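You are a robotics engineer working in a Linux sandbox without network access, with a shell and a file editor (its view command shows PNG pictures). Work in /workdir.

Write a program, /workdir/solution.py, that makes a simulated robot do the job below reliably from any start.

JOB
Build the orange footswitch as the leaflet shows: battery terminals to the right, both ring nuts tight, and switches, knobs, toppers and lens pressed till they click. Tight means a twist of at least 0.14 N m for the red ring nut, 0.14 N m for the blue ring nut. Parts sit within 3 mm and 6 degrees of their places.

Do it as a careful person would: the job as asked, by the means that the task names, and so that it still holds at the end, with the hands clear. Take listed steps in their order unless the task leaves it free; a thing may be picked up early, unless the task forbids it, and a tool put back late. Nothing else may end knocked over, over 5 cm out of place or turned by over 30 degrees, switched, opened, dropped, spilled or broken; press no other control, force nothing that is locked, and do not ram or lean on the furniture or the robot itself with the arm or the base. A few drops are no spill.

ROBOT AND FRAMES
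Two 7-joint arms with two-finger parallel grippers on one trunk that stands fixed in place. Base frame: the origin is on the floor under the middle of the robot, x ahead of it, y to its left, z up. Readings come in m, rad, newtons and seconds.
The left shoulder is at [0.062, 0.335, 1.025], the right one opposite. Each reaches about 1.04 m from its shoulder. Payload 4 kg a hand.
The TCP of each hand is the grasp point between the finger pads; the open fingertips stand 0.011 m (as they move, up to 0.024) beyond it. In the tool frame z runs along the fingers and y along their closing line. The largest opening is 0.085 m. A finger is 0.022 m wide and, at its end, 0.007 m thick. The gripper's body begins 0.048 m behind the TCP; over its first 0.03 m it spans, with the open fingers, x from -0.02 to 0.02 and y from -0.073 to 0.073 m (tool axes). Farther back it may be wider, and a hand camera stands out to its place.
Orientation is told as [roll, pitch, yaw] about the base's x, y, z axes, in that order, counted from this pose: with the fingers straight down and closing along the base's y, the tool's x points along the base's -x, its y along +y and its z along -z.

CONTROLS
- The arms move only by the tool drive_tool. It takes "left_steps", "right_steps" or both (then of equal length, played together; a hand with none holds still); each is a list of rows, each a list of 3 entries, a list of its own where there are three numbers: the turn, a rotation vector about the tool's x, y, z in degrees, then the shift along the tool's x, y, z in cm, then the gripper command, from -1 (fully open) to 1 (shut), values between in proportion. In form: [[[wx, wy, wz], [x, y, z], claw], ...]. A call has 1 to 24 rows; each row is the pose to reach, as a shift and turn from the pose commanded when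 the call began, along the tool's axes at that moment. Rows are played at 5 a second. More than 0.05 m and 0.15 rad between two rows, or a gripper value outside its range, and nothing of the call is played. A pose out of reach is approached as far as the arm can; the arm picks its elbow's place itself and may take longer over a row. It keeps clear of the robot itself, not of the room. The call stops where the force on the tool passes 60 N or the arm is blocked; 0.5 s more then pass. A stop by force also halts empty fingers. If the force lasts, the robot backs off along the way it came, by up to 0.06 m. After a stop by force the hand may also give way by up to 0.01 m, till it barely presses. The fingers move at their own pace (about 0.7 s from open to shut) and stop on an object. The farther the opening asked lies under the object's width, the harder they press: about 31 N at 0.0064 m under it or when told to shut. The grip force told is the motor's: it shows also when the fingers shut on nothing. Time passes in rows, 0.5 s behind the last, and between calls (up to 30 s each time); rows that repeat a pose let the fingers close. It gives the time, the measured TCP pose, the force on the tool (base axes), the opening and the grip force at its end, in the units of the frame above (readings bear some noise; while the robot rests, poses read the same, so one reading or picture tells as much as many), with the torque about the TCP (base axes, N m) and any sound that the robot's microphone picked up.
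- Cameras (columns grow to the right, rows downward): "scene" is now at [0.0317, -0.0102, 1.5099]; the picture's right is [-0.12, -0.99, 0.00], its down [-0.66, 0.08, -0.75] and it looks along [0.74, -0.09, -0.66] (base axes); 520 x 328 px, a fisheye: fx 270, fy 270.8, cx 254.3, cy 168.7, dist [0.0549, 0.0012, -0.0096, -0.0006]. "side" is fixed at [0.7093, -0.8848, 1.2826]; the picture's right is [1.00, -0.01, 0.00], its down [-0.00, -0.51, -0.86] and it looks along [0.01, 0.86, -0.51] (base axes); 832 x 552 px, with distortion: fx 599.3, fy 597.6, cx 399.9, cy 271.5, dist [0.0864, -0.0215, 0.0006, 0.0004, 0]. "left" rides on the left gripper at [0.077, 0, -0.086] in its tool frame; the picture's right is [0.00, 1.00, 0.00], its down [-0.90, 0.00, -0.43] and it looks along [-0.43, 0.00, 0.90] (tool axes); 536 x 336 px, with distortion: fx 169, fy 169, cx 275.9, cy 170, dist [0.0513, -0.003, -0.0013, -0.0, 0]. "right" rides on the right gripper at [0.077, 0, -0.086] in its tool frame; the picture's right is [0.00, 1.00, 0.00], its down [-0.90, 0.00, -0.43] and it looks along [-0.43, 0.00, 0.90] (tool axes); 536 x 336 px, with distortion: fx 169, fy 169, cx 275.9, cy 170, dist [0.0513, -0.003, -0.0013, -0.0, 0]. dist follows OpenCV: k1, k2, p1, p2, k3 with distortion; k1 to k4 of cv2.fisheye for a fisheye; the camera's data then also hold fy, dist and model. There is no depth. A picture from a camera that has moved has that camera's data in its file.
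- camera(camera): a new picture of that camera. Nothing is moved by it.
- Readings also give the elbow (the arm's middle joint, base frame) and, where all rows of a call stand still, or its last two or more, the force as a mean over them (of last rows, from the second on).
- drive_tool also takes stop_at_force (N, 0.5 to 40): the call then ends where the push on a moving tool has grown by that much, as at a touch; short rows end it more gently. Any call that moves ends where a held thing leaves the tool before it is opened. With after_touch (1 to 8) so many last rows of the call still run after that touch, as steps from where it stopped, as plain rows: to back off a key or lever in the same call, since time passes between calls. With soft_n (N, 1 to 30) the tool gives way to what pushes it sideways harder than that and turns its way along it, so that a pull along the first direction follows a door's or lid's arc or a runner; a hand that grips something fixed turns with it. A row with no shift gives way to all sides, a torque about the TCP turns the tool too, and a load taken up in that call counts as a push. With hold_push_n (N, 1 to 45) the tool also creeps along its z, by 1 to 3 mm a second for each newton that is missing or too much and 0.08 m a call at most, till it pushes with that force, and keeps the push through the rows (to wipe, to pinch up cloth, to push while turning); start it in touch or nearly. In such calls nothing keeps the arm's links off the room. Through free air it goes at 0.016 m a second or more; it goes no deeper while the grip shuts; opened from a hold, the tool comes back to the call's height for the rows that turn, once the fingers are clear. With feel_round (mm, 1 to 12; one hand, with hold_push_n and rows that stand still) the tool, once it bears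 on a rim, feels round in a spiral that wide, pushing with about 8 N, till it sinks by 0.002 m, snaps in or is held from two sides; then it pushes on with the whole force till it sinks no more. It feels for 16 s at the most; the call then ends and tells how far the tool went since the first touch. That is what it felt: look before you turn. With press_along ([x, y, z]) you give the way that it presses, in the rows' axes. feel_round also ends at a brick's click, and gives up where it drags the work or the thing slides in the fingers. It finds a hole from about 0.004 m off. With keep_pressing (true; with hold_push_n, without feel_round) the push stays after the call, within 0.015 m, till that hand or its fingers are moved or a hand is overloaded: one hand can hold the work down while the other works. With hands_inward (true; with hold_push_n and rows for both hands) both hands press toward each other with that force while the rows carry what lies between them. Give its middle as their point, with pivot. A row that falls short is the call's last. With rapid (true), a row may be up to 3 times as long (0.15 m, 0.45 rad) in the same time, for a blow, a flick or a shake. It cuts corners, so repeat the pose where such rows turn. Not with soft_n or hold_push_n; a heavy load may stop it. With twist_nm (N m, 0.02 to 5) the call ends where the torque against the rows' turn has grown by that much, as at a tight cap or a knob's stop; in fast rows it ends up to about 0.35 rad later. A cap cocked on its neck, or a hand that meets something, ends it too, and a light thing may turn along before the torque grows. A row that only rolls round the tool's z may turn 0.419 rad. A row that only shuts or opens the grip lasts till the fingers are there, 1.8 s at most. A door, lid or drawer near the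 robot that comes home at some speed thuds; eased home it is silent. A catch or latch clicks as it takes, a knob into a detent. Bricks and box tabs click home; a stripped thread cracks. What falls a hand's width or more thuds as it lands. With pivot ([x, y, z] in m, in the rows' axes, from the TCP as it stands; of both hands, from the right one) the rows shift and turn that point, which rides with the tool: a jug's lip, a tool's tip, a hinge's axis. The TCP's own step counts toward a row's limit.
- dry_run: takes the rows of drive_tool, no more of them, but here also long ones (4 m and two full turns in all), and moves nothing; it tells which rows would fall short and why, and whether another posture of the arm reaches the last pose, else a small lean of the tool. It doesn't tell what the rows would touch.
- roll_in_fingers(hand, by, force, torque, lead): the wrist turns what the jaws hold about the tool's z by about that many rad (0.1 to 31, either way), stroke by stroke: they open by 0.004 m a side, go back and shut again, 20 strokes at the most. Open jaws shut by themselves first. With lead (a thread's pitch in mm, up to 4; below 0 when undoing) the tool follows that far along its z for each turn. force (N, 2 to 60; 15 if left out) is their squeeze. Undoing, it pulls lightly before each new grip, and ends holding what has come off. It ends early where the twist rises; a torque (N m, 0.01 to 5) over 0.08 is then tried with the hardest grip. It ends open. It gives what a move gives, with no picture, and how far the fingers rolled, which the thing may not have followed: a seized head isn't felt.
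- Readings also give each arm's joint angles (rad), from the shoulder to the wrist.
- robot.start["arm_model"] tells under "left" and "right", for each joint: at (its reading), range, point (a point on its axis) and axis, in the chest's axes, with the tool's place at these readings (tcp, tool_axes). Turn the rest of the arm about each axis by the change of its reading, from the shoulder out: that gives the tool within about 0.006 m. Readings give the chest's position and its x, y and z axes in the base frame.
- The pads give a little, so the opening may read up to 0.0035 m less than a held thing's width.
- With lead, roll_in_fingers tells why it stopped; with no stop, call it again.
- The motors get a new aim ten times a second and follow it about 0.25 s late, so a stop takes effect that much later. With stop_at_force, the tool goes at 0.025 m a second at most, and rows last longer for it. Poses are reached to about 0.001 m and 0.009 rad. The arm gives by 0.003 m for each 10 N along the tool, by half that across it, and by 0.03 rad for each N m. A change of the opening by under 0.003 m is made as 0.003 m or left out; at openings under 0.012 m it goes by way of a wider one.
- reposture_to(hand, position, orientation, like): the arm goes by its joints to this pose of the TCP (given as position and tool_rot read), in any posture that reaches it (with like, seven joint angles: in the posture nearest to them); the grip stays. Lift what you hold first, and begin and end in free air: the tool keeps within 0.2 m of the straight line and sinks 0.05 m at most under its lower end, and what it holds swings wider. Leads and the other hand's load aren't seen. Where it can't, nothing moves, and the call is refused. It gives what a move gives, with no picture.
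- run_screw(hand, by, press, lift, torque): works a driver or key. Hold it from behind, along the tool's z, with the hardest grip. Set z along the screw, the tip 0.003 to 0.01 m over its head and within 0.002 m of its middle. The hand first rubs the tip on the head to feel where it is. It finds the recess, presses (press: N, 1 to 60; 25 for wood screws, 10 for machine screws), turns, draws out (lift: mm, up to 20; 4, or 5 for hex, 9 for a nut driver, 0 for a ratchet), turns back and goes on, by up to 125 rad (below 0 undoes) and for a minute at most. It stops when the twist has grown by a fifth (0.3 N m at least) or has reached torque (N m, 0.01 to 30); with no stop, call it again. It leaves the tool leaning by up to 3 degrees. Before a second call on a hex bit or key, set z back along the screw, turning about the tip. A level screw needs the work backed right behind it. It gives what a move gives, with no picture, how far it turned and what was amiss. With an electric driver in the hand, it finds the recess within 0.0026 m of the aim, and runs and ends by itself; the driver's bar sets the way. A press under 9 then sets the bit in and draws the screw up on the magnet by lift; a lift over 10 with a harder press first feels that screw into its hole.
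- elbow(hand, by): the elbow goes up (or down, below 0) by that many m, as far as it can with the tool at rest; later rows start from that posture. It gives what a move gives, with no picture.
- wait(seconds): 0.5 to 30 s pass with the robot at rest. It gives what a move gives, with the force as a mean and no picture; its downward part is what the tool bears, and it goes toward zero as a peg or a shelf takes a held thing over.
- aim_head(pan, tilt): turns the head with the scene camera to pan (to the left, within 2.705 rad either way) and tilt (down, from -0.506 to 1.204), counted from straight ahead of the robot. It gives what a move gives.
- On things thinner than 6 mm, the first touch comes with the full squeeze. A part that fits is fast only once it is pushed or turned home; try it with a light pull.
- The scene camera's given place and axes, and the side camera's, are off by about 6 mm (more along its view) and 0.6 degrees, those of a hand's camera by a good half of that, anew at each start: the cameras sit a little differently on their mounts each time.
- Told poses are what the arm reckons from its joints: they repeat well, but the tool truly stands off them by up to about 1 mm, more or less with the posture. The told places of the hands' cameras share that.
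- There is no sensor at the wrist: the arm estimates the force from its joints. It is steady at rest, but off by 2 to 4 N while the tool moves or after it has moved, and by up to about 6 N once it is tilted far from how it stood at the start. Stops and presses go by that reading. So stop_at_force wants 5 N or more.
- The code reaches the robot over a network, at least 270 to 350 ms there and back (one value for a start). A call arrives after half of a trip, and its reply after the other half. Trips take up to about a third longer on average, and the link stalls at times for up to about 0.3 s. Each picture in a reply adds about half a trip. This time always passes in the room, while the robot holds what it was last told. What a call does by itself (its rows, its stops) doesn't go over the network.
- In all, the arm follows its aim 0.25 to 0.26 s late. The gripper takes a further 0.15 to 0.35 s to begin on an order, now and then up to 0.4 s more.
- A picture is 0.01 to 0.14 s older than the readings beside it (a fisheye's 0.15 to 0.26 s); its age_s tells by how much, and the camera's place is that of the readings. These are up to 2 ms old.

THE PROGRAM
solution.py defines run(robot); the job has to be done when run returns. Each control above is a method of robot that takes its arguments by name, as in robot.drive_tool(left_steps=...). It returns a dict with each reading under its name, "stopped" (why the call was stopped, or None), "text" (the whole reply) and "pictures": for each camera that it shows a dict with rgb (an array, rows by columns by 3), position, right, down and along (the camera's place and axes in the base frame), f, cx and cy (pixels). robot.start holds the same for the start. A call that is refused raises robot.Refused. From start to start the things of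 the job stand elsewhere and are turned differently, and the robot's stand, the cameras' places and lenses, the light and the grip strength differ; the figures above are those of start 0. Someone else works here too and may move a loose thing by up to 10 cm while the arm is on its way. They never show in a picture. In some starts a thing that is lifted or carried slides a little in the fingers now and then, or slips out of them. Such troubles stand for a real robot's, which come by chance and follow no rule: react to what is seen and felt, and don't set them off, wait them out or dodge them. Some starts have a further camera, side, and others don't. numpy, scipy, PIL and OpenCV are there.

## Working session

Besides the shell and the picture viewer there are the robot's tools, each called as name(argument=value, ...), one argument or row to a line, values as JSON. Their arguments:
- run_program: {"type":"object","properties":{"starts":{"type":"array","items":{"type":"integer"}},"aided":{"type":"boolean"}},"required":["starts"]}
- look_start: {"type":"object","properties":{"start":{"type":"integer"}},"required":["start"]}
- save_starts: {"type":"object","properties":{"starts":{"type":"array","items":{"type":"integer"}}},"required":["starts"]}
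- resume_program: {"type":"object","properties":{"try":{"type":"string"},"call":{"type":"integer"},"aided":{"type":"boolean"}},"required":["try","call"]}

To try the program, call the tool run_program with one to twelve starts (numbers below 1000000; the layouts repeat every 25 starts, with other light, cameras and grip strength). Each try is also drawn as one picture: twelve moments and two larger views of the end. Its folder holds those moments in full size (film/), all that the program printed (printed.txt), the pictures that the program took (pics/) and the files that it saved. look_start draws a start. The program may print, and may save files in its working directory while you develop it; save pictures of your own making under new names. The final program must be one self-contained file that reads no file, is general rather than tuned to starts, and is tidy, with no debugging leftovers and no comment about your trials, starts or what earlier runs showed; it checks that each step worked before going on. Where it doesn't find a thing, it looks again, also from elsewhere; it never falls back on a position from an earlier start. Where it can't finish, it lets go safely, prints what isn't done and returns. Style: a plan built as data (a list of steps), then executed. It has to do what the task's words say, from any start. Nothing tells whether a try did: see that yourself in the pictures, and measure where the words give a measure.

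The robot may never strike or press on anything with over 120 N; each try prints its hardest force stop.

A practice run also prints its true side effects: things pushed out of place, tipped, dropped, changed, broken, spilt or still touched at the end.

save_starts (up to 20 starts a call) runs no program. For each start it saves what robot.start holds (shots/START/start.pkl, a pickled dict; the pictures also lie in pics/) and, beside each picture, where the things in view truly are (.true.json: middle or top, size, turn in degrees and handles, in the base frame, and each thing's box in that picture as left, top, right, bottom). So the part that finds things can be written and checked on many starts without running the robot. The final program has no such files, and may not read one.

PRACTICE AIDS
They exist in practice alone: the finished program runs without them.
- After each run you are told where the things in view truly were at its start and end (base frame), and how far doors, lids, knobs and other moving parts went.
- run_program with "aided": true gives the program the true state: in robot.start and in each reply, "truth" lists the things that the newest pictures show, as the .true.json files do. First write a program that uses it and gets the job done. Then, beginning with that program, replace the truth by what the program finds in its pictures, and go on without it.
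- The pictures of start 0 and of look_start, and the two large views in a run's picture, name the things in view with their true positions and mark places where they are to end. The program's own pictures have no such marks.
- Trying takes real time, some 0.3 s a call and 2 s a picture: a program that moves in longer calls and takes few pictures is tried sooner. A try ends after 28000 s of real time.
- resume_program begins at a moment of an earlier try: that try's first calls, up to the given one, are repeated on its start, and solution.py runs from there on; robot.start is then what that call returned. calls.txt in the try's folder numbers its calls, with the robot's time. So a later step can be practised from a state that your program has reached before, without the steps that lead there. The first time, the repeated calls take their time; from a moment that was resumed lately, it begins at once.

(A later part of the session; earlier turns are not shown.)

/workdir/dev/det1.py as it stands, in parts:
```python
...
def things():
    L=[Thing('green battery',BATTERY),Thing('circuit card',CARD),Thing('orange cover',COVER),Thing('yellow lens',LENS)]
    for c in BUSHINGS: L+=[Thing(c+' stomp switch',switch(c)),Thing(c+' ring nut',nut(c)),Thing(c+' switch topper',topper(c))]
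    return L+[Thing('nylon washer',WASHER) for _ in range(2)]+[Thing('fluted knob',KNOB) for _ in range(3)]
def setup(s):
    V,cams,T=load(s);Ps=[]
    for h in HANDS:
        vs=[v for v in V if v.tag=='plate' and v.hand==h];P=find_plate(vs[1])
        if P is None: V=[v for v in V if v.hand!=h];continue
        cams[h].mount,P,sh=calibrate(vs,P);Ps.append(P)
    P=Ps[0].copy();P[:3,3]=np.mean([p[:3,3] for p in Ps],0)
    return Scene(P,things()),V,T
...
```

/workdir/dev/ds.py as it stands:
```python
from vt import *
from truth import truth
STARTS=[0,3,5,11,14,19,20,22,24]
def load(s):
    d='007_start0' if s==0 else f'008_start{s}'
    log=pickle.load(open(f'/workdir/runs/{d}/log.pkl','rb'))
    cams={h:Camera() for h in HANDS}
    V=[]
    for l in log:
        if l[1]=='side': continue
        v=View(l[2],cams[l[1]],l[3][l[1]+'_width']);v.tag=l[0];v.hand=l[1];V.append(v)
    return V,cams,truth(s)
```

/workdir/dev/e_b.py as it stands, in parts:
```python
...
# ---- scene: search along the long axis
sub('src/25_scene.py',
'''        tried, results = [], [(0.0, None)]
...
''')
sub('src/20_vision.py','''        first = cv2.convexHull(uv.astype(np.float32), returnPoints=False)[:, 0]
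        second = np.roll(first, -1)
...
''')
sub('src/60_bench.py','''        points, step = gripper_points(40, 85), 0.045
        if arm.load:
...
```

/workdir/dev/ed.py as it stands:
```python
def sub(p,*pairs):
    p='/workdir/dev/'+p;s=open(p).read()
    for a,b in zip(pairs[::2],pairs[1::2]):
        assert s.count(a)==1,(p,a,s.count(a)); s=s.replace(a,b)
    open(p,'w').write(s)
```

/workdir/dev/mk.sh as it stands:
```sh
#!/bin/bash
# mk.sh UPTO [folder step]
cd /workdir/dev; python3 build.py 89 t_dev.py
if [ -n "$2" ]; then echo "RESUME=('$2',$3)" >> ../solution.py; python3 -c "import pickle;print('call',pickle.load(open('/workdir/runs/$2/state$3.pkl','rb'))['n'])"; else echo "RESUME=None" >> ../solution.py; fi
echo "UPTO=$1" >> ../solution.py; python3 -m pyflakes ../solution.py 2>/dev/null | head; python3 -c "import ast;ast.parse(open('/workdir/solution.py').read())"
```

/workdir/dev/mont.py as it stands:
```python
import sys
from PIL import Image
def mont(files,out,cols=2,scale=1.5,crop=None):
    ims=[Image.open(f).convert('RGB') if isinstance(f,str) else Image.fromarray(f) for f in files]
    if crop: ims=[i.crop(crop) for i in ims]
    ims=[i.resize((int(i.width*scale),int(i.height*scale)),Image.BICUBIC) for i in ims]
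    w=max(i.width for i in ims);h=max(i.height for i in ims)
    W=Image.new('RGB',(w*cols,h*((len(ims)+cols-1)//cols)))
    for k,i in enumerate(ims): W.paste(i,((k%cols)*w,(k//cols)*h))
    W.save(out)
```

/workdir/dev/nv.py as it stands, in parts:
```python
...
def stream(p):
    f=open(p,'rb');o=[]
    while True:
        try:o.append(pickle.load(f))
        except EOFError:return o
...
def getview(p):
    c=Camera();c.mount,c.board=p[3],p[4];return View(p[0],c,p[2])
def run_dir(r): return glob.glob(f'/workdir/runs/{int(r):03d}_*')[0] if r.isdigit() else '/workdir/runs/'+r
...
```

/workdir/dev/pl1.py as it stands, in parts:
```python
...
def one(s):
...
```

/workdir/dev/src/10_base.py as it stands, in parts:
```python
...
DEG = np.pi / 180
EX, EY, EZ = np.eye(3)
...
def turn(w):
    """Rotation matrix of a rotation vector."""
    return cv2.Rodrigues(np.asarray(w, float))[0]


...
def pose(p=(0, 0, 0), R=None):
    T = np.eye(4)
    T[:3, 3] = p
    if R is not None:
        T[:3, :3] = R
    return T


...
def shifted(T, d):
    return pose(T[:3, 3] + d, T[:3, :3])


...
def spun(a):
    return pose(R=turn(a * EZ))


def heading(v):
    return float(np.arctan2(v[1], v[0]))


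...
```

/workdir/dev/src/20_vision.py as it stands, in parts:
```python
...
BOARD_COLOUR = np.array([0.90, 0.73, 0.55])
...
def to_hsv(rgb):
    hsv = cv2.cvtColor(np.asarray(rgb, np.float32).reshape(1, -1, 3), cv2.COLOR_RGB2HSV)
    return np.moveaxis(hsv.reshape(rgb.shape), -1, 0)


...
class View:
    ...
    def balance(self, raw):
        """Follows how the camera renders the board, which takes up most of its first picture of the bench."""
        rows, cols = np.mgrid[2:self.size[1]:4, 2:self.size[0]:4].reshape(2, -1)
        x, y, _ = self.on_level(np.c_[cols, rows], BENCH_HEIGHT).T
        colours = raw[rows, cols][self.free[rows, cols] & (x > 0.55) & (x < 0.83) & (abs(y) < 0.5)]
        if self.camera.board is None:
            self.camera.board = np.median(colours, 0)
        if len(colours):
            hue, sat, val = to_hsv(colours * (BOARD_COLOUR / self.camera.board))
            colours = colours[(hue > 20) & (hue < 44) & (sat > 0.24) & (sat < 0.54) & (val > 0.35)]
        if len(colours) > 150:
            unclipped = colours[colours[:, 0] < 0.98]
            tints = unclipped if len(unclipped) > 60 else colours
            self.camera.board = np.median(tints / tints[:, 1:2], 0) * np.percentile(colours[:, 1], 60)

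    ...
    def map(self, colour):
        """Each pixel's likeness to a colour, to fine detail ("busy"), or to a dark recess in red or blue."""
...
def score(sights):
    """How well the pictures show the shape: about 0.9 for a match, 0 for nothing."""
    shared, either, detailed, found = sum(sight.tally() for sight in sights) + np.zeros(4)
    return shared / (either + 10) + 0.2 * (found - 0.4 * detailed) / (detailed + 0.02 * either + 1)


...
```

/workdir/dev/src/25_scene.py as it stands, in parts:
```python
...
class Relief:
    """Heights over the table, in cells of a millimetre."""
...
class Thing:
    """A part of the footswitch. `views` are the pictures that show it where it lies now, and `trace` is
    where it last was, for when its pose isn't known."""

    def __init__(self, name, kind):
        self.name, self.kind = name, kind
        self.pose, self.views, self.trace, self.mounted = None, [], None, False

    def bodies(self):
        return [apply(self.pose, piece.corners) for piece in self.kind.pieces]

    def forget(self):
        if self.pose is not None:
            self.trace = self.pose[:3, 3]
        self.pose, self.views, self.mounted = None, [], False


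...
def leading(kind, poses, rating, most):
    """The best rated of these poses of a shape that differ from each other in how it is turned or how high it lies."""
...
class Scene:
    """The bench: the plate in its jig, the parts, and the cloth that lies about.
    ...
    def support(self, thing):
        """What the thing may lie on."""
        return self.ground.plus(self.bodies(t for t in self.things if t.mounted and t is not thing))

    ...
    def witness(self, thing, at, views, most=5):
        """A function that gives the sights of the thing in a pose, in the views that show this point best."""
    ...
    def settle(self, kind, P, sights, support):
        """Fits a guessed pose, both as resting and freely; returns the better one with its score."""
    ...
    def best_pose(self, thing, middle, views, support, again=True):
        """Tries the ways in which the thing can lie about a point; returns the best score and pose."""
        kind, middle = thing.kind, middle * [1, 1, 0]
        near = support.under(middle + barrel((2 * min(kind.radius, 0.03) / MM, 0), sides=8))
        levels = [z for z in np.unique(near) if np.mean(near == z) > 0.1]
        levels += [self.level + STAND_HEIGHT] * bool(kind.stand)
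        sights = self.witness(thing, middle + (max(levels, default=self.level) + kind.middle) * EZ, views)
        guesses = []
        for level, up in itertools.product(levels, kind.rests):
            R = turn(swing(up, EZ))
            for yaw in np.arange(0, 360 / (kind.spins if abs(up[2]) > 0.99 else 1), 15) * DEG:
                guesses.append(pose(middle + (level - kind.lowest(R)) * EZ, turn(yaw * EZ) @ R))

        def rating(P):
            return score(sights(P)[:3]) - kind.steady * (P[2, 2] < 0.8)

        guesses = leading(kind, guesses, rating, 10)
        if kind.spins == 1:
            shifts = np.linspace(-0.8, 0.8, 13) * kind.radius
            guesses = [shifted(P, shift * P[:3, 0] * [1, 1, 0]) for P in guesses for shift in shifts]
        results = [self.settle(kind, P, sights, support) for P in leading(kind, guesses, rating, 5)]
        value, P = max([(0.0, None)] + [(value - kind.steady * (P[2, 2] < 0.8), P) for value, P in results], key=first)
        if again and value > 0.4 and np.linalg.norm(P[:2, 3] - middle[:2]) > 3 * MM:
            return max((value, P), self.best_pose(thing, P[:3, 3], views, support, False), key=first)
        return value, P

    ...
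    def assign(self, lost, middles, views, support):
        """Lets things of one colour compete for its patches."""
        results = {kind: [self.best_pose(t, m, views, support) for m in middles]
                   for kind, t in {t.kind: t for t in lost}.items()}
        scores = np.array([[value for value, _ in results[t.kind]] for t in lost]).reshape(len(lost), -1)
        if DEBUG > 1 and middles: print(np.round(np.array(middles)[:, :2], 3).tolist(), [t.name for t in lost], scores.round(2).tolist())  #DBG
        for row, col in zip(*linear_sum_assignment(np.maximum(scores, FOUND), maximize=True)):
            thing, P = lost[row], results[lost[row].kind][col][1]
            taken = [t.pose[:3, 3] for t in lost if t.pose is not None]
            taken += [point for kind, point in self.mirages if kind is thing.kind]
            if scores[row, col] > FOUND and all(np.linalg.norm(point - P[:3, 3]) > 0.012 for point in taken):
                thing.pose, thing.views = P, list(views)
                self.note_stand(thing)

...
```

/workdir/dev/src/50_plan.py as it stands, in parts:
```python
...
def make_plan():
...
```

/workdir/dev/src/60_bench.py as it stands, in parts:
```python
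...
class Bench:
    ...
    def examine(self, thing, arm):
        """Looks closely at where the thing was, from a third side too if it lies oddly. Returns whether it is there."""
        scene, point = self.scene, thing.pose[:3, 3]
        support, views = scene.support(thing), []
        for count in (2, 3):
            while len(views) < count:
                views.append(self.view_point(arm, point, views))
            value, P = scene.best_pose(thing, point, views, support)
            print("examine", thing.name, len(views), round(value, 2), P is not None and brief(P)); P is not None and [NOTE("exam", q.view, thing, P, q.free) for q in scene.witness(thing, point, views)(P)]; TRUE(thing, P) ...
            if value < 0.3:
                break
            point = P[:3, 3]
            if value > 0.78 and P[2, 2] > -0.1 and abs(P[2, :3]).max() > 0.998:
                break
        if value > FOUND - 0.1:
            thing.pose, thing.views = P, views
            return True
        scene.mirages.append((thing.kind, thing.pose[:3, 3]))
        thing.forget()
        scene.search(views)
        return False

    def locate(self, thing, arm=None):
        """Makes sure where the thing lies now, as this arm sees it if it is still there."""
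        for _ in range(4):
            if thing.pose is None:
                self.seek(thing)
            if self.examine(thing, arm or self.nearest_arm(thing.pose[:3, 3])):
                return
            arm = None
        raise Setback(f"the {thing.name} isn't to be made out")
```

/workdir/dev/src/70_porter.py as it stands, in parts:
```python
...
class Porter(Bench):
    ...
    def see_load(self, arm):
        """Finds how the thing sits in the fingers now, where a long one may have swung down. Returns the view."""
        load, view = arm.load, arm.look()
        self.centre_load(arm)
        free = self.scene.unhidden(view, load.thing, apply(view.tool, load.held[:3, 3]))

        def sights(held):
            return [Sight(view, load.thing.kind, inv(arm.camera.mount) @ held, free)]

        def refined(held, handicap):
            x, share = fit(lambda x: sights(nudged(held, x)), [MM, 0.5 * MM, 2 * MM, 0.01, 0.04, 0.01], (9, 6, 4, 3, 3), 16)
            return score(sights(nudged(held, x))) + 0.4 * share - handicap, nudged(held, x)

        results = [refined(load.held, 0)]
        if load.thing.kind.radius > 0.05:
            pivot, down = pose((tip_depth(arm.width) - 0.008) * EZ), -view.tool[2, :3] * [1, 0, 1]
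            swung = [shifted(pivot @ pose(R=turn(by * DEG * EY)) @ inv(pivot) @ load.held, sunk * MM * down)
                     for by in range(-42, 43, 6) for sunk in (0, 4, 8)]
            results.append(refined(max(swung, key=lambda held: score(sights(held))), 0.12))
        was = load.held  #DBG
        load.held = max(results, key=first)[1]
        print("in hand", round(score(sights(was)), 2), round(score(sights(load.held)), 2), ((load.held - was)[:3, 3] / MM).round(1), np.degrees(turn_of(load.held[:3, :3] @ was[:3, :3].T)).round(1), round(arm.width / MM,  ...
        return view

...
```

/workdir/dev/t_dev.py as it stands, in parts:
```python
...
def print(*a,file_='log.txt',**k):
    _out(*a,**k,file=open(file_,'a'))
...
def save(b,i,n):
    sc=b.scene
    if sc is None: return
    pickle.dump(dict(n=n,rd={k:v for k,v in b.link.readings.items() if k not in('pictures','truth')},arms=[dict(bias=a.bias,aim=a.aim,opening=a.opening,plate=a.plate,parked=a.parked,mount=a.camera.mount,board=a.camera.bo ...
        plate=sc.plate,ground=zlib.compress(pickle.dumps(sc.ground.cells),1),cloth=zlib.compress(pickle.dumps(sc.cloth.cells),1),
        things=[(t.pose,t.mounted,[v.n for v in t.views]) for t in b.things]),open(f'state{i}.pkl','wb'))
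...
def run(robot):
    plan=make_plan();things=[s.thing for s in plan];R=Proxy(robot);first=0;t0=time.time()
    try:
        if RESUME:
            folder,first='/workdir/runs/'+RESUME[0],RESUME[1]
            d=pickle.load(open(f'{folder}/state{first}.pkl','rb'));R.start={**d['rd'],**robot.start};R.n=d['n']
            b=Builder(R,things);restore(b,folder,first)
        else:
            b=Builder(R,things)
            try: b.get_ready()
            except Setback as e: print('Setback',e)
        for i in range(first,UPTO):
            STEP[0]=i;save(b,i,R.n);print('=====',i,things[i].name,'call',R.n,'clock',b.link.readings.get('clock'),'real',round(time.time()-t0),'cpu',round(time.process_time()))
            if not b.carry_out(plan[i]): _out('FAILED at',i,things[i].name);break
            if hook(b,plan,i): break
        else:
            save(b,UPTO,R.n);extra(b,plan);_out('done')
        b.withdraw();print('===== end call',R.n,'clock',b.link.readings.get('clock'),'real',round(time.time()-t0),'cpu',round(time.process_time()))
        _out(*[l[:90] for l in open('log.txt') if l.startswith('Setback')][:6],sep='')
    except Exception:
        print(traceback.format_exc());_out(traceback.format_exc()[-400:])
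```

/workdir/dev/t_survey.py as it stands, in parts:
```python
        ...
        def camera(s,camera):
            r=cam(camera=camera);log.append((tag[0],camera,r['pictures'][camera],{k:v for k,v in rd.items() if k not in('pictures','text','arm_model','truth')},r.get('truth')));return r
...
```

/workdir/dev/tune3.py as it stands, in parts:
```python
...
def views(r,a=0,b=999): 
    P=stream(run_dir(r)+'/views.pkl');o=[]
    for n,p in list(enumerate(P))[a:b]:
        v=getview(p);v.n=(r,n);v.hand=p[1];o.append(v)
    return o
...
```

```bash
cd /workdir/dev; mv src src_new; cp -r old/src_v3 src; sed -i 's/c=Camera()/c=Camera()/' nv.py; python3 det1.py 0 19 24; rm -r src; mv src_new src; cat > rx1.py <<'E'
from nv import *
import vt,zlib
def scene(d,i):
    s=pickle.load(open(f'{d}/state{i}.pkl','rb'));plan=make_plan();T=[p.thing for p in plan]
    sc=Scene(s['plate'],T);sc.ground=Relief(pickle.loads(zlib.decompress(s['ground'])));sc.cloth=Relief(pickle.loads(zlib.decompress(s['cloth'])))
    for t,(P,m,vs) in zip(T,s['things']): t.pose,t.mounted=P,m
    return sc,plan,s
def brief(P): return f'({P[0,3]:.4f},{P[1,3]:.4f},{P[2,3]:.4f}) up {P[2,:3].round(2)} yaw {np.degrees(heading(P[:3,0])):.0f}'
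if __name__=='__main__':
  for r,i,vs,at in [('018_start110',0,(15,16),(.8166,.2411,.7657)),('018_start110',0,(20,21),(.621,.062,.7657)),('018_start108',4,(56,57),(.9015,.0562,.775)),('018_start108',4,(61,62),(.598,-.009,.776))]:
    d=run_dir(r);P=stream(d+'/views.pkl');sc,plan,s=scene(d,i);t=sc.things[i];t0=time.time()
    v,Q=sc.best_pose(t,np.array(at),[getview(P[n]) for n in vs],sc.support(t));print(r,round(v,2),brief(Q),round(time.time()-t0,1))
E
python3 rx1.py
```

```text
--- 0 17.5 s
   yellow lens: e[1.6 1.9 0.5] tilt 0/0 dyaw 0.0
   blue stomp switch: e[-0.7 -3.   1.5] tilt 90/90 dyaw 0.0
   nylon washer: e[ 2.5  1.8 -0. ] tilt 0/0 dyaw 0.0
--- 19 17.0 s
   red stomp switch: e[-2.8 -0.2  0. ] tilt 90/90 dyaw 0.0
   blue stomp switch: e[ 0.2 -0.7 -1. ] tilt 97/90 dyaw 0.0
   nylon washer: e[ 2.4  2.3 -0.2] tilt 0/0 dyaw 0.0
--- 24 15.8 s
   nylon washer: e[2.4 0.8 0.2] tilt 0/0 dyaw 0.0
018_start110 0.7 (0.8171,0.2420,0.7657) up [-0. -0.  1.] yaw 42 0.4
018_start110 0.89 (0.6214,0.0739,0.7657) up [-0.  0.  1.] yaw 89 0.5
018_start108 0.87 (0.8666,0.0057,0.7726) up [-0.07  0.07  1.  ] yaw 48 1.3
018_start108 0.87 (0.5951,-0.0765,0.7766) up [-0.  0.  1.] yaw 89 0.9
```

```bash
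cd /workdir/dev; python3 det1.py 0 d | cut -c1-250 | head -8; cat > rx2.py <<'E'
from rx1 import *
d=run_dir('018_start110');P=stream(d+'/views.pkl');sc,plan,s=scene(d,0);t=sc.things[0];V=[getview(P[n]) for n in (15,16)]
Q=pose([.8171-.0112,.242-.0091,.7657],turn(-137*DEG*EZ));S=sc.witness(t,Q[:3,3],V);print(score(S(Q)),sc.settle(t.kind,Q,S,sc.support(t))[0])
G=[(round(score(S(pose([.8171,.242,.7657],turn(y*DEG*EZ)))),2),y) for y in range(0,360,15)];print(sorted(G)[::-1])
import det1
sc,V,T=det1.setup(0);vs=[v for v in V if v.tag in('plate','survey')];print([(v.hand,v.camera.board) for v in vs[:1]+vs[-1:]]);print([q for q in T if 'cover' in q['name']][0]['centre'])
Image.fromarray(np.vstack([np.hstack([(np.clip(v.rgb,0,1)*255).astype(np.uint8),np.repeat((v.map('orange')*255).astype(np.uint8)[...,None],3,2)]) for v in vs if v.hand=='left'][:3])).save('a.png')
E
python3 rx2.py
```

```text
--- 0 17.1 s
   orange cover: e[-64.2  69.1   0.5] tilt 0/0 dyaw 85.9
   yellow lens: e[4.8 2.1 0.3] tilt 90/0 dyaw 0.0
   nylon washer: e[ 2.6  1.8 -0. ] tilt 0/0 dyaw 0.0
0.8786562669145789 0.911260846014313
[(np.float64(0.7), 45), (np.float64(0.65), 30), (np.float64(0.6), 15), (np.float64(0.59), 60), (np.float64(0.58), 0), (np.float64(0.55), 345), (np.float64(0.51), 330), (np.float64(0.51), 75), (np.float64(0.45), 315), (np.float64(0.43), 90), (np.float64(0.41), 300), (np.float64(0.41), 285), (np.float64(0.4), 270), (np.float64(0.4), 255), (np.float64(0.39), 240), (np.float64(0.39), 225), (np.float64(0.36), 105), (np.float64(0.34), 210), (np.float64(0.32), 195), (np.float64(0.3), 180), (np.float64(0.29), 120), (np.float64(0.28), 165), (np.float64(0.25), 150), (np.float64(0.25), 135)]
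[('right', array([0.97, 0.82, 0.62], dtype=float32)), ('left', array([0.94, 0.76, 0.56], dtype=float32))]
[0.816, 0.084, 0.776]
```

View /workdir/dev/a.png

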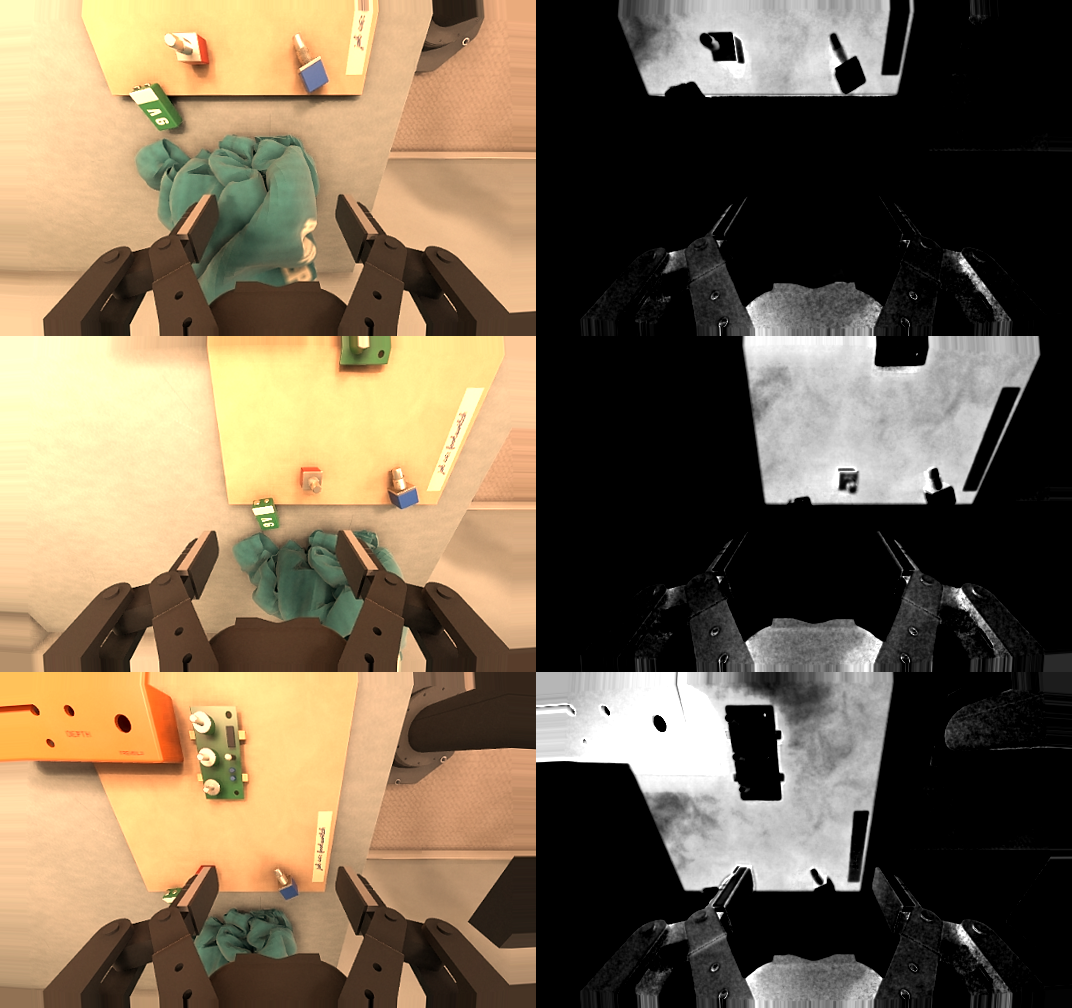

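```bash
cd /workdir/dev; cat > e_c.py <<'E'
from ed import sub
sub('src/20_vision.py','''        colours = raw[rows, cols][self.free[rows, cols] & (x > 0.55) & (x < 0.83) & (abs(y) < 0.5)]
        if self.camera.board is None:
            self.camera.board = np.median(colours, 0)
        if len(colours):
            hue, sat, val = to_hsv(colours * (BOARD_COLOUR / self.camera.board))
            colours = colours[(hue > 20) & (hue < 44) & (sat > 0.24) & (sat < 0.54) & (val > 0.35)]
''','''        colours, bench = raw[rows, cols], self.free[rows, cols] & (x > 0.55) & (x < 0.83)
        if self.camera.board is None:
            self.camera.board = np.median(colours[bench & (abs(y) < 0.3)], 0)
        hue, sat, val = to_hsv(colours * (BOARD_COLOUR / self.camera.board))
        colours = colours[bench & (hue > 20) & (hue < 44) & (sat > 0.24) & (sat < 0.54) & (val > 0.35)]
''')
sub('src/25_scene.py','''        guesses = leading(kind, guesses, rating, 10)
        if kind.spins == 1:
            shifts = np.linspace(-0.8, 0.8, 13) * kind.radius
            guesses = [shifted(P, shift * P[:3, 0] * [1, 1, 0]) for P in guesses for shift in shifts]
''','''        if kind.spins == 1:
            guesses = [shifted(P, shift * kind.radius * P[:3, 0] * [1, 1, 0]) @ spun(flip)
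                       for P in leading(kind, guesses, rating, 6)
                       for shift, flip in itertools.product(np.linspace(-0.8, 0.8, 13), (0, np.pi))]
''')
sub('ds.py','''    for l in log:
        if l[1]=='side': continue
''','''    for l in sorted(log,key=lambda l:l[0]!='plate'):
        if l[1]=='side': continue
''')
E
python3 e_c.py; python3 rx1.py; python3 det1.py
```

```text
018_start110 0.91 (0.8065,0.2324,0.7657) up [ 0. -0.  1.] yaw -138 0.8
018_start110 0.89 (0.6214,0.0739,0.7657) up [0. 0. 1.] yaw 89 0.5
018_start108 0.87 (0.8666,0.0058,0.7726) up [-0.07  0.07  1.  ] yaw 48 1.4
018_start108 0.87 (0.5951,-0.0765,0.7766) up [-0.  0.  1.] yaw 89 1.0
--- 0 19.8 s
   yellow lens: e[4.9 2.1 0.3] tilt 90/0 dyaw 0.0
   blue stomp switch: e[-0.7 -3.   1.5] tilt 90/90 dyaw 0.0
   nylon washer: e[ 2.6  1.8 -0. ] tilt 0/0 dyaw 0.0
--- 3 16.6 s
--- 5 17.5 s
   red switch topper: e[-0.2 -2.1 -2.1] tilt 8/0 dyaw 0.0
--- 11 15.3 s
   orange cover: e[ 1.9  0.5 -3.1] tilt 10/13 dyaw -0.7
--- 14 19.4 s
   blue stomp switch: e[-1.9 -1.1 -1.8] tilt 96/90 dyaw 0.0
--- 19 20.3 s
   red stomp switch: e[-2.8 -0.2  0. ] tilt 90/90 dyaw 0.0
   blue stomp switch: e[ 0.2 -0.7 -1. ] tilt 97/90 dyaw 0.0
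   nylon washer: e[ 2.5  2.4 -0.2] tilt 0/0 dyaw 0.0
--- 20 18.4 s
   red stomp switch: e[ 0.1 -0.5 -1.6] tilt 92/82 dyaw 0.0
   blue stomp switch: e[-2.5 -0.1  0.9] tilt 90/90 dyaw 0.0
--- 22 14.5 s
   yellow lens: e[ 0.9  0.4 -1. ] tilt 90/117 dyaw 0.0
   blue stomp switch: e[-1.2 -0.1 -3.4] tilt 84/78 dyaw 0.0
   nylon washer: MISSING
   nylon washer: MISSING
   fluted knob: e[-179.1   81.5  -11.8] tilt 90/0 dyaw 0.0
   fluted knob: e[ 53.6 634.6  -4.6] tilt 121/0 dyaw 0.0
   fluted knob: e[ 25.1 672.6   0.2] tilt 90/0 dyaw 0.0
--- 24 16.9 s
   nylon washer: e[2.4 0.9 0.2] tilt 0/0 dyaw 0.0
```

```bash
cd /workdir/dev; cat > m1.py <<'E'
from pl1 import *
import resource
print(resource.getrusage(0).ru_maxrss//1000)
for s in (13,20): print(one(s),resource.getrusage(0).ru_maxrss//1000)
E
python3 m1.py; ./mk.sh 5 018_start112 4; grep -a -A12 "===== 4" /workdir/runs/018_start112/log.txt | cut -c1-130
```

```text
96
13 3s battery:lr blue_switch:lr cover:lr 145
20 12s battery:llr red_switch:lll blue_switch:lr cover:lr red_topper:rll lens:rr 188
call 187
===== 4 cover call 187 clock 416.6 real 626 cpu 27
examine cover 2 0.53 (0.8628,0.1102,0.7720) up [0.01 0.22 0.98] yaw 85
   TRUE orange cover [-57.2 -70.8   8. ] tilt 0 12.7 yaw 86.0 85.4 [0.745, 0.784]
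examine cover 3 0.38 (0.8737,0.1485,0.7845) up [ 0.14 -0.95 -0.28] yaw -111
   TRUE orange cover [-46.3 -32.5  20.5] tilt 0 106.1 yaw 86.0 -110.7 [0.745, 0.784]
examine cover 2 1.0 (0.9200,0.1810,0.7651) up [-0.  0.  1.] yaw 85
   TRUE orange cover [-0.   0.   1.1] tilt 0 0.0 yaw 86.0 85.3 [0.745, 0.784]
Setback with the cover: no way to move the cover was found
  survey cover (0.9200,0.1810,0.7651) up [-0.  0.  1.] yaw 86
  survey washer (0.7868,-0.3211,0.7666) up [-0.  0.  1.] yaw -4
  survey washer (0.7873,-0.2412,0.7666) up [-0.  0.  1.] yaw 3
  survey red ring nut (0.6609,-0.2358,0.7616) up [-0.  0.  1.] yaw -5
  survey blue ring nut (0.6676,-0.2933,0.7616) up [-0.  0.  1.] yaw 3
```

resume_program(
  try="018_start112",
  call=187,
  aided=true,
)

```text
start 112: the program ran to its end; ended at 613 s after 80 calls; force stops 0; side effects: none; picture: runs/022_start112/film.png
truly, at the start (base frame, m): green battery middle [0.772, 0.347, 0.765], turned 143.0 degrees; nylon washer middle [0.786, -0.24, 0.766], turned -90.0 degrees; nylon washer middle [0.786, -0.32, 0.766], turned -90.0 degrees; circuit card middle [0.681, 0.16, 0.781], turned -90.0 degrees; orange cover middle [0.863, 0.109, 0.77], turned 85.0 degrees; red stomp switch middle [0.679, 0.319, 0.767], turned 34.0 degrees; red ring nut middle [0.66, -0.235, 0.761], turned -27.0 degrees; red switch topper middle [0.603, -0.164, 0.763], turned -148.0 degrees; blue stomp switch middle [0.644, 0.357, 0.761], turned 88.0 degrees; blue ring nut middle [0.667, -0.292, 0.761], turned -97.0 degrees; blue switch topper middle [0.595, -0.305, 0.763], turned -152.0 degrees; fluted knob middle [0.776, -0.39, 0.766], turned 176.0 degrees; fluted knob middle [0.741, -0.41, 0.766], turned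 -90.0 degrees; fluted knob middle [0.708, -0.394, 0.766], turned -171.0 degrees; yellow lens middle [0.622, -0.364, 0.763], turned -70.0 degrees; footswitch plate middle [0.696, -0.05, 0.772], turned -90.0 degrees
truly, at the end (base frame, m): green battery middle [0.697, -0.05, 0.769], turned -90.0 degrees; nylon washer middle [0.786, -0.24, 0.766], turned -90.0 degrees; nylon washer middle [0.786, -0.32, 0.766], turned -90.0 degrees; circuit card middle [0.697, -0.05, 0.797], turned -90.0 degrees; orange cover middle [0.697, -0.05, 0.78], turned -90.0 degrees; red stomp switch middle [0.696, 0.018, 0.798], turned 90.0 degrees; red ring nut middle [0.66, -0.235, 0.761], turned -27.0 degrees; red switch topper middle [0.603, -0.164, 0.763], turned -148.0 degrees; blue stomp switch middle [0.696, -0.118, 0.798], turned 0.0 degrees; blue ring nut middle [0.667, -0.292, 0.761], turned -97.0 degrees; blue switch topper middle [0.595, -0.305, 0.763], turned -152.0 degrees; fluted knob middle [0.776, -0.39, 0.766], turned 176.0 degrees; fluted knob middle [0.741, -0.41, 0.766], turned -90.0 degrees; fluted knob middle [0.708, -0.394, 0.766], turned -171.0 degrees; yellow lens middle [0.622, -0.364, 0.763], turned -70.0 degrees; teal t-shirt middle [0.683, 0.492, 0.788], its own corners (two of the hem, then the upper outer ends) [[0.692, 0.398, 0.748], [0.664, 0.502, 0.747], [0.812, 0.411, 0.757], [0.624, 0.423, 0.746]], the middle of its top edge [0.716, 0.602, 0.75], 12% lying open
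done
Setback with the cover: no grip fits the cover where it lies
```

```bash
cd /workdir/dev; grep -v "  survey" /workdir/runs/022_start112/log.txt | cut -c1-150; grep -a "stop_at" /workdir/runs/022_start112/replies.txt | head -4 | cut -c1-190
```

```text
===== 4 cover call 187 clock 417.0 real 0 cpu 1
examine cover 2 0.61 (0.8687,0.2046,0.7751) up [-0.01  0.08  1.  ] yaw 85
   TRUE orange cover [-51.3  23.6  11.1] tilt 0 4.6 yaw 86.0 84.9 [0.745, 0.784]
examine cover 3 0.63 (0.9196,0.1812,0.7651) up [0. 0. 1.] yaw 86
   TRUE orange cover [-0.4  0.2  1.1] tilt 0 0.0 yaw 86.0 85.5 [0.745, 0.784]
drag (0.932,0.183,0.805) 182/32/6
Setback with the cover: no grip fits the cover where it lies
examine cover 2 1.02 (0.8961,0.1801,0.7651) up [-0.  0.  1.] yaw 86
   TRUE orange cover [0.1 0.1 1.1] tilt 0 0.0 yaw 86.0 86.2 [0.745, 0.784]
plan cost 26.7 42.2 False
move left (0.892,0.189,0.780) 266/-32/26 False
hover 0.91 (0.8961,0.1801,0.7651) up [-0.  0.  1.] yaw 86 [-0. -0.  0.]
grip 66.6 [-11.3  -0.   -0. ] [0.  0.7 0. ]
stop (0.595,-0.002,0.790) 270/-32/15
in hand 0.72 0.83 [-1.2  0.3  3.5] [ 0.2 -0.6 -0.2] 60.2 [np.float64(0.9), np.float64(0.81)]
   truth orange cover [-0.4  2.7 12.7] tilt 8 8.5 yaw 96.0 95.2
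examine cover 2 1.02 (0.5981,-0.0153,0.7771) up [-0.  0.  1.] yaw 91
   TRUE orange cover [ 1.1 -0.3  1.1] tilt 0 0.0 yaw 91.0 91.0 [0.757, 0.796]
plan cost 0.2 0.9 True
plate [-0.  -0.1] -0.16 0.68
mounted 0.78 0.77 [ 0.5 -0.1 -1.1] [-0.3  1.  -0.1]
   TRUE circuit card [-0.2 -0.4  0.3] tilt 0 0.0 yaw -90.0 -90.2 [0.781, 0.813]
move right (0.598,-0.015,0.789) 271/0/0 (0.696,-0.051,0.793) 90/0/0
hover 1.01 (0.5982,-0.0161,0.7771) up [-0.  0.  1.] yaw 91 [ 0.  -0.9  0. ]
grip 57.9 [-0. -0.  0.] [ 0.  -0.5  0. ]
in hand 1.0 1.0 [-0.  -0.1  0.2] [ 0.   0.6 -0.2] 57.9 [np.float64(1.29), np.float64(1.17)]
   truth orange cover [ 1.  -1.2  0.1] tilt 0 0.6 yaw -90.0 -89.6
plate [0. 0.] 0.0 0.0
above [-0.4 -0.1 68.6] allowed 4.0 [-0.4 -0.9 -4.8] False
touch [ 0.1 -0.5  0. ] allowed 4.0 [-0.5 -1.5 -2. ] False
mounted 0.9 0.94 [-0.2 -0.9  2.4] [-0.1  1.4 -0.1]
   TRUE orange cover [-0.2 -1.5  1. ] tilt 0 0.0 yaw -90.0 -90.0 [0.761, 0.8]
===== end call 267 clock 612.7 real 234 cpu 13
197  left_steps=21 stop_at_force=6 |t 450.3 [0.9328, 0.1831, 0.8097] [0.101, 0.548, -3.115] [1.9, 0.6, 2.2] [-0.07, 0.07, -0.1] 0.0 22.6 stopped in row 15 (left hand): the force on the tool 
198  left_steps=10 stop_at_force=6 |t 452.1 [0.9326, 0.1832, 0.8098] [0.101, 0.553, -3.115] [1.4, 1.1, 1.7] [0.02, 0.1, -0.19] 0.0 23.1 stopped in row 4 (left hand): the force on the tool ch
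199  left_steps=11 stop_at_force=25 |t 455.2 [0.8881, 0.1834, 0.8094] [0.103, 0.553, -3.114] [2.9, 0.8, 2.9] [0.08, -0.26, -0.13] 0.0 22.8
200  left_steps=6 stop_at_force=20 |t 457.3 [0.8867, 0.1856, 0.8377] [0.101, 0.548, -3.114] [2.2, 0.0, -0.1] [0.11, 0.18, 0.0] 0.0 23.0
```

```bash
cd /workdir/dev; cat > e_d.py <<'E'
from ed import sub
sub('src/25_scene.py','''                thing.pose, thing.views = P, list(views)
''','''                thing.pose = P
''','''`views` are the pictures that show it where it lies now, and''','''`views` are the close pictures that show it where it lies now, and''')
sub('src/60_bench.py','''        """Looks closely at where the thing was, from a third side too if it lies oddly. Returns whether it is there."""
''','''        """Looks closely at where the thing was, from a third side too if it lies oddly.
        Returns whether it is still there."""
''','''            thing.pose, thing.views = P, views
            return True
''','''            moved = np.linalg.norm((P - thing.pose)[:2, 3])
            thing.pose, thing.views = P, views
            return moved < 0.03
''','''        for _ in range(4):
            if thing.pose is None:
''','''        for _ in range(5):
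            if thing.pose is None:
''')
sub('t_dev.py',"""print('===== end call',R.n,'clock',b.link.readings.get('clock'),'real',round(time.time()-t0),'cpu',round(time.process_time()))""",
"""print('===== end call',R.n,'clock',b.link.readings.get('clock'),'real',round(time.time()-t0),'cpu',round(time.process_time()),'MB',__import__('resource').getrusage(0).ru_maxrss//1000)""")
E
python3 e_d.py; sed -i 's/\[round(r\[0\], 2) for r in results\]/np.array([r[0] for r in results]).round(2)/' src/70_porter.py; ./mk.sh 15
```

```text
(no output)
```

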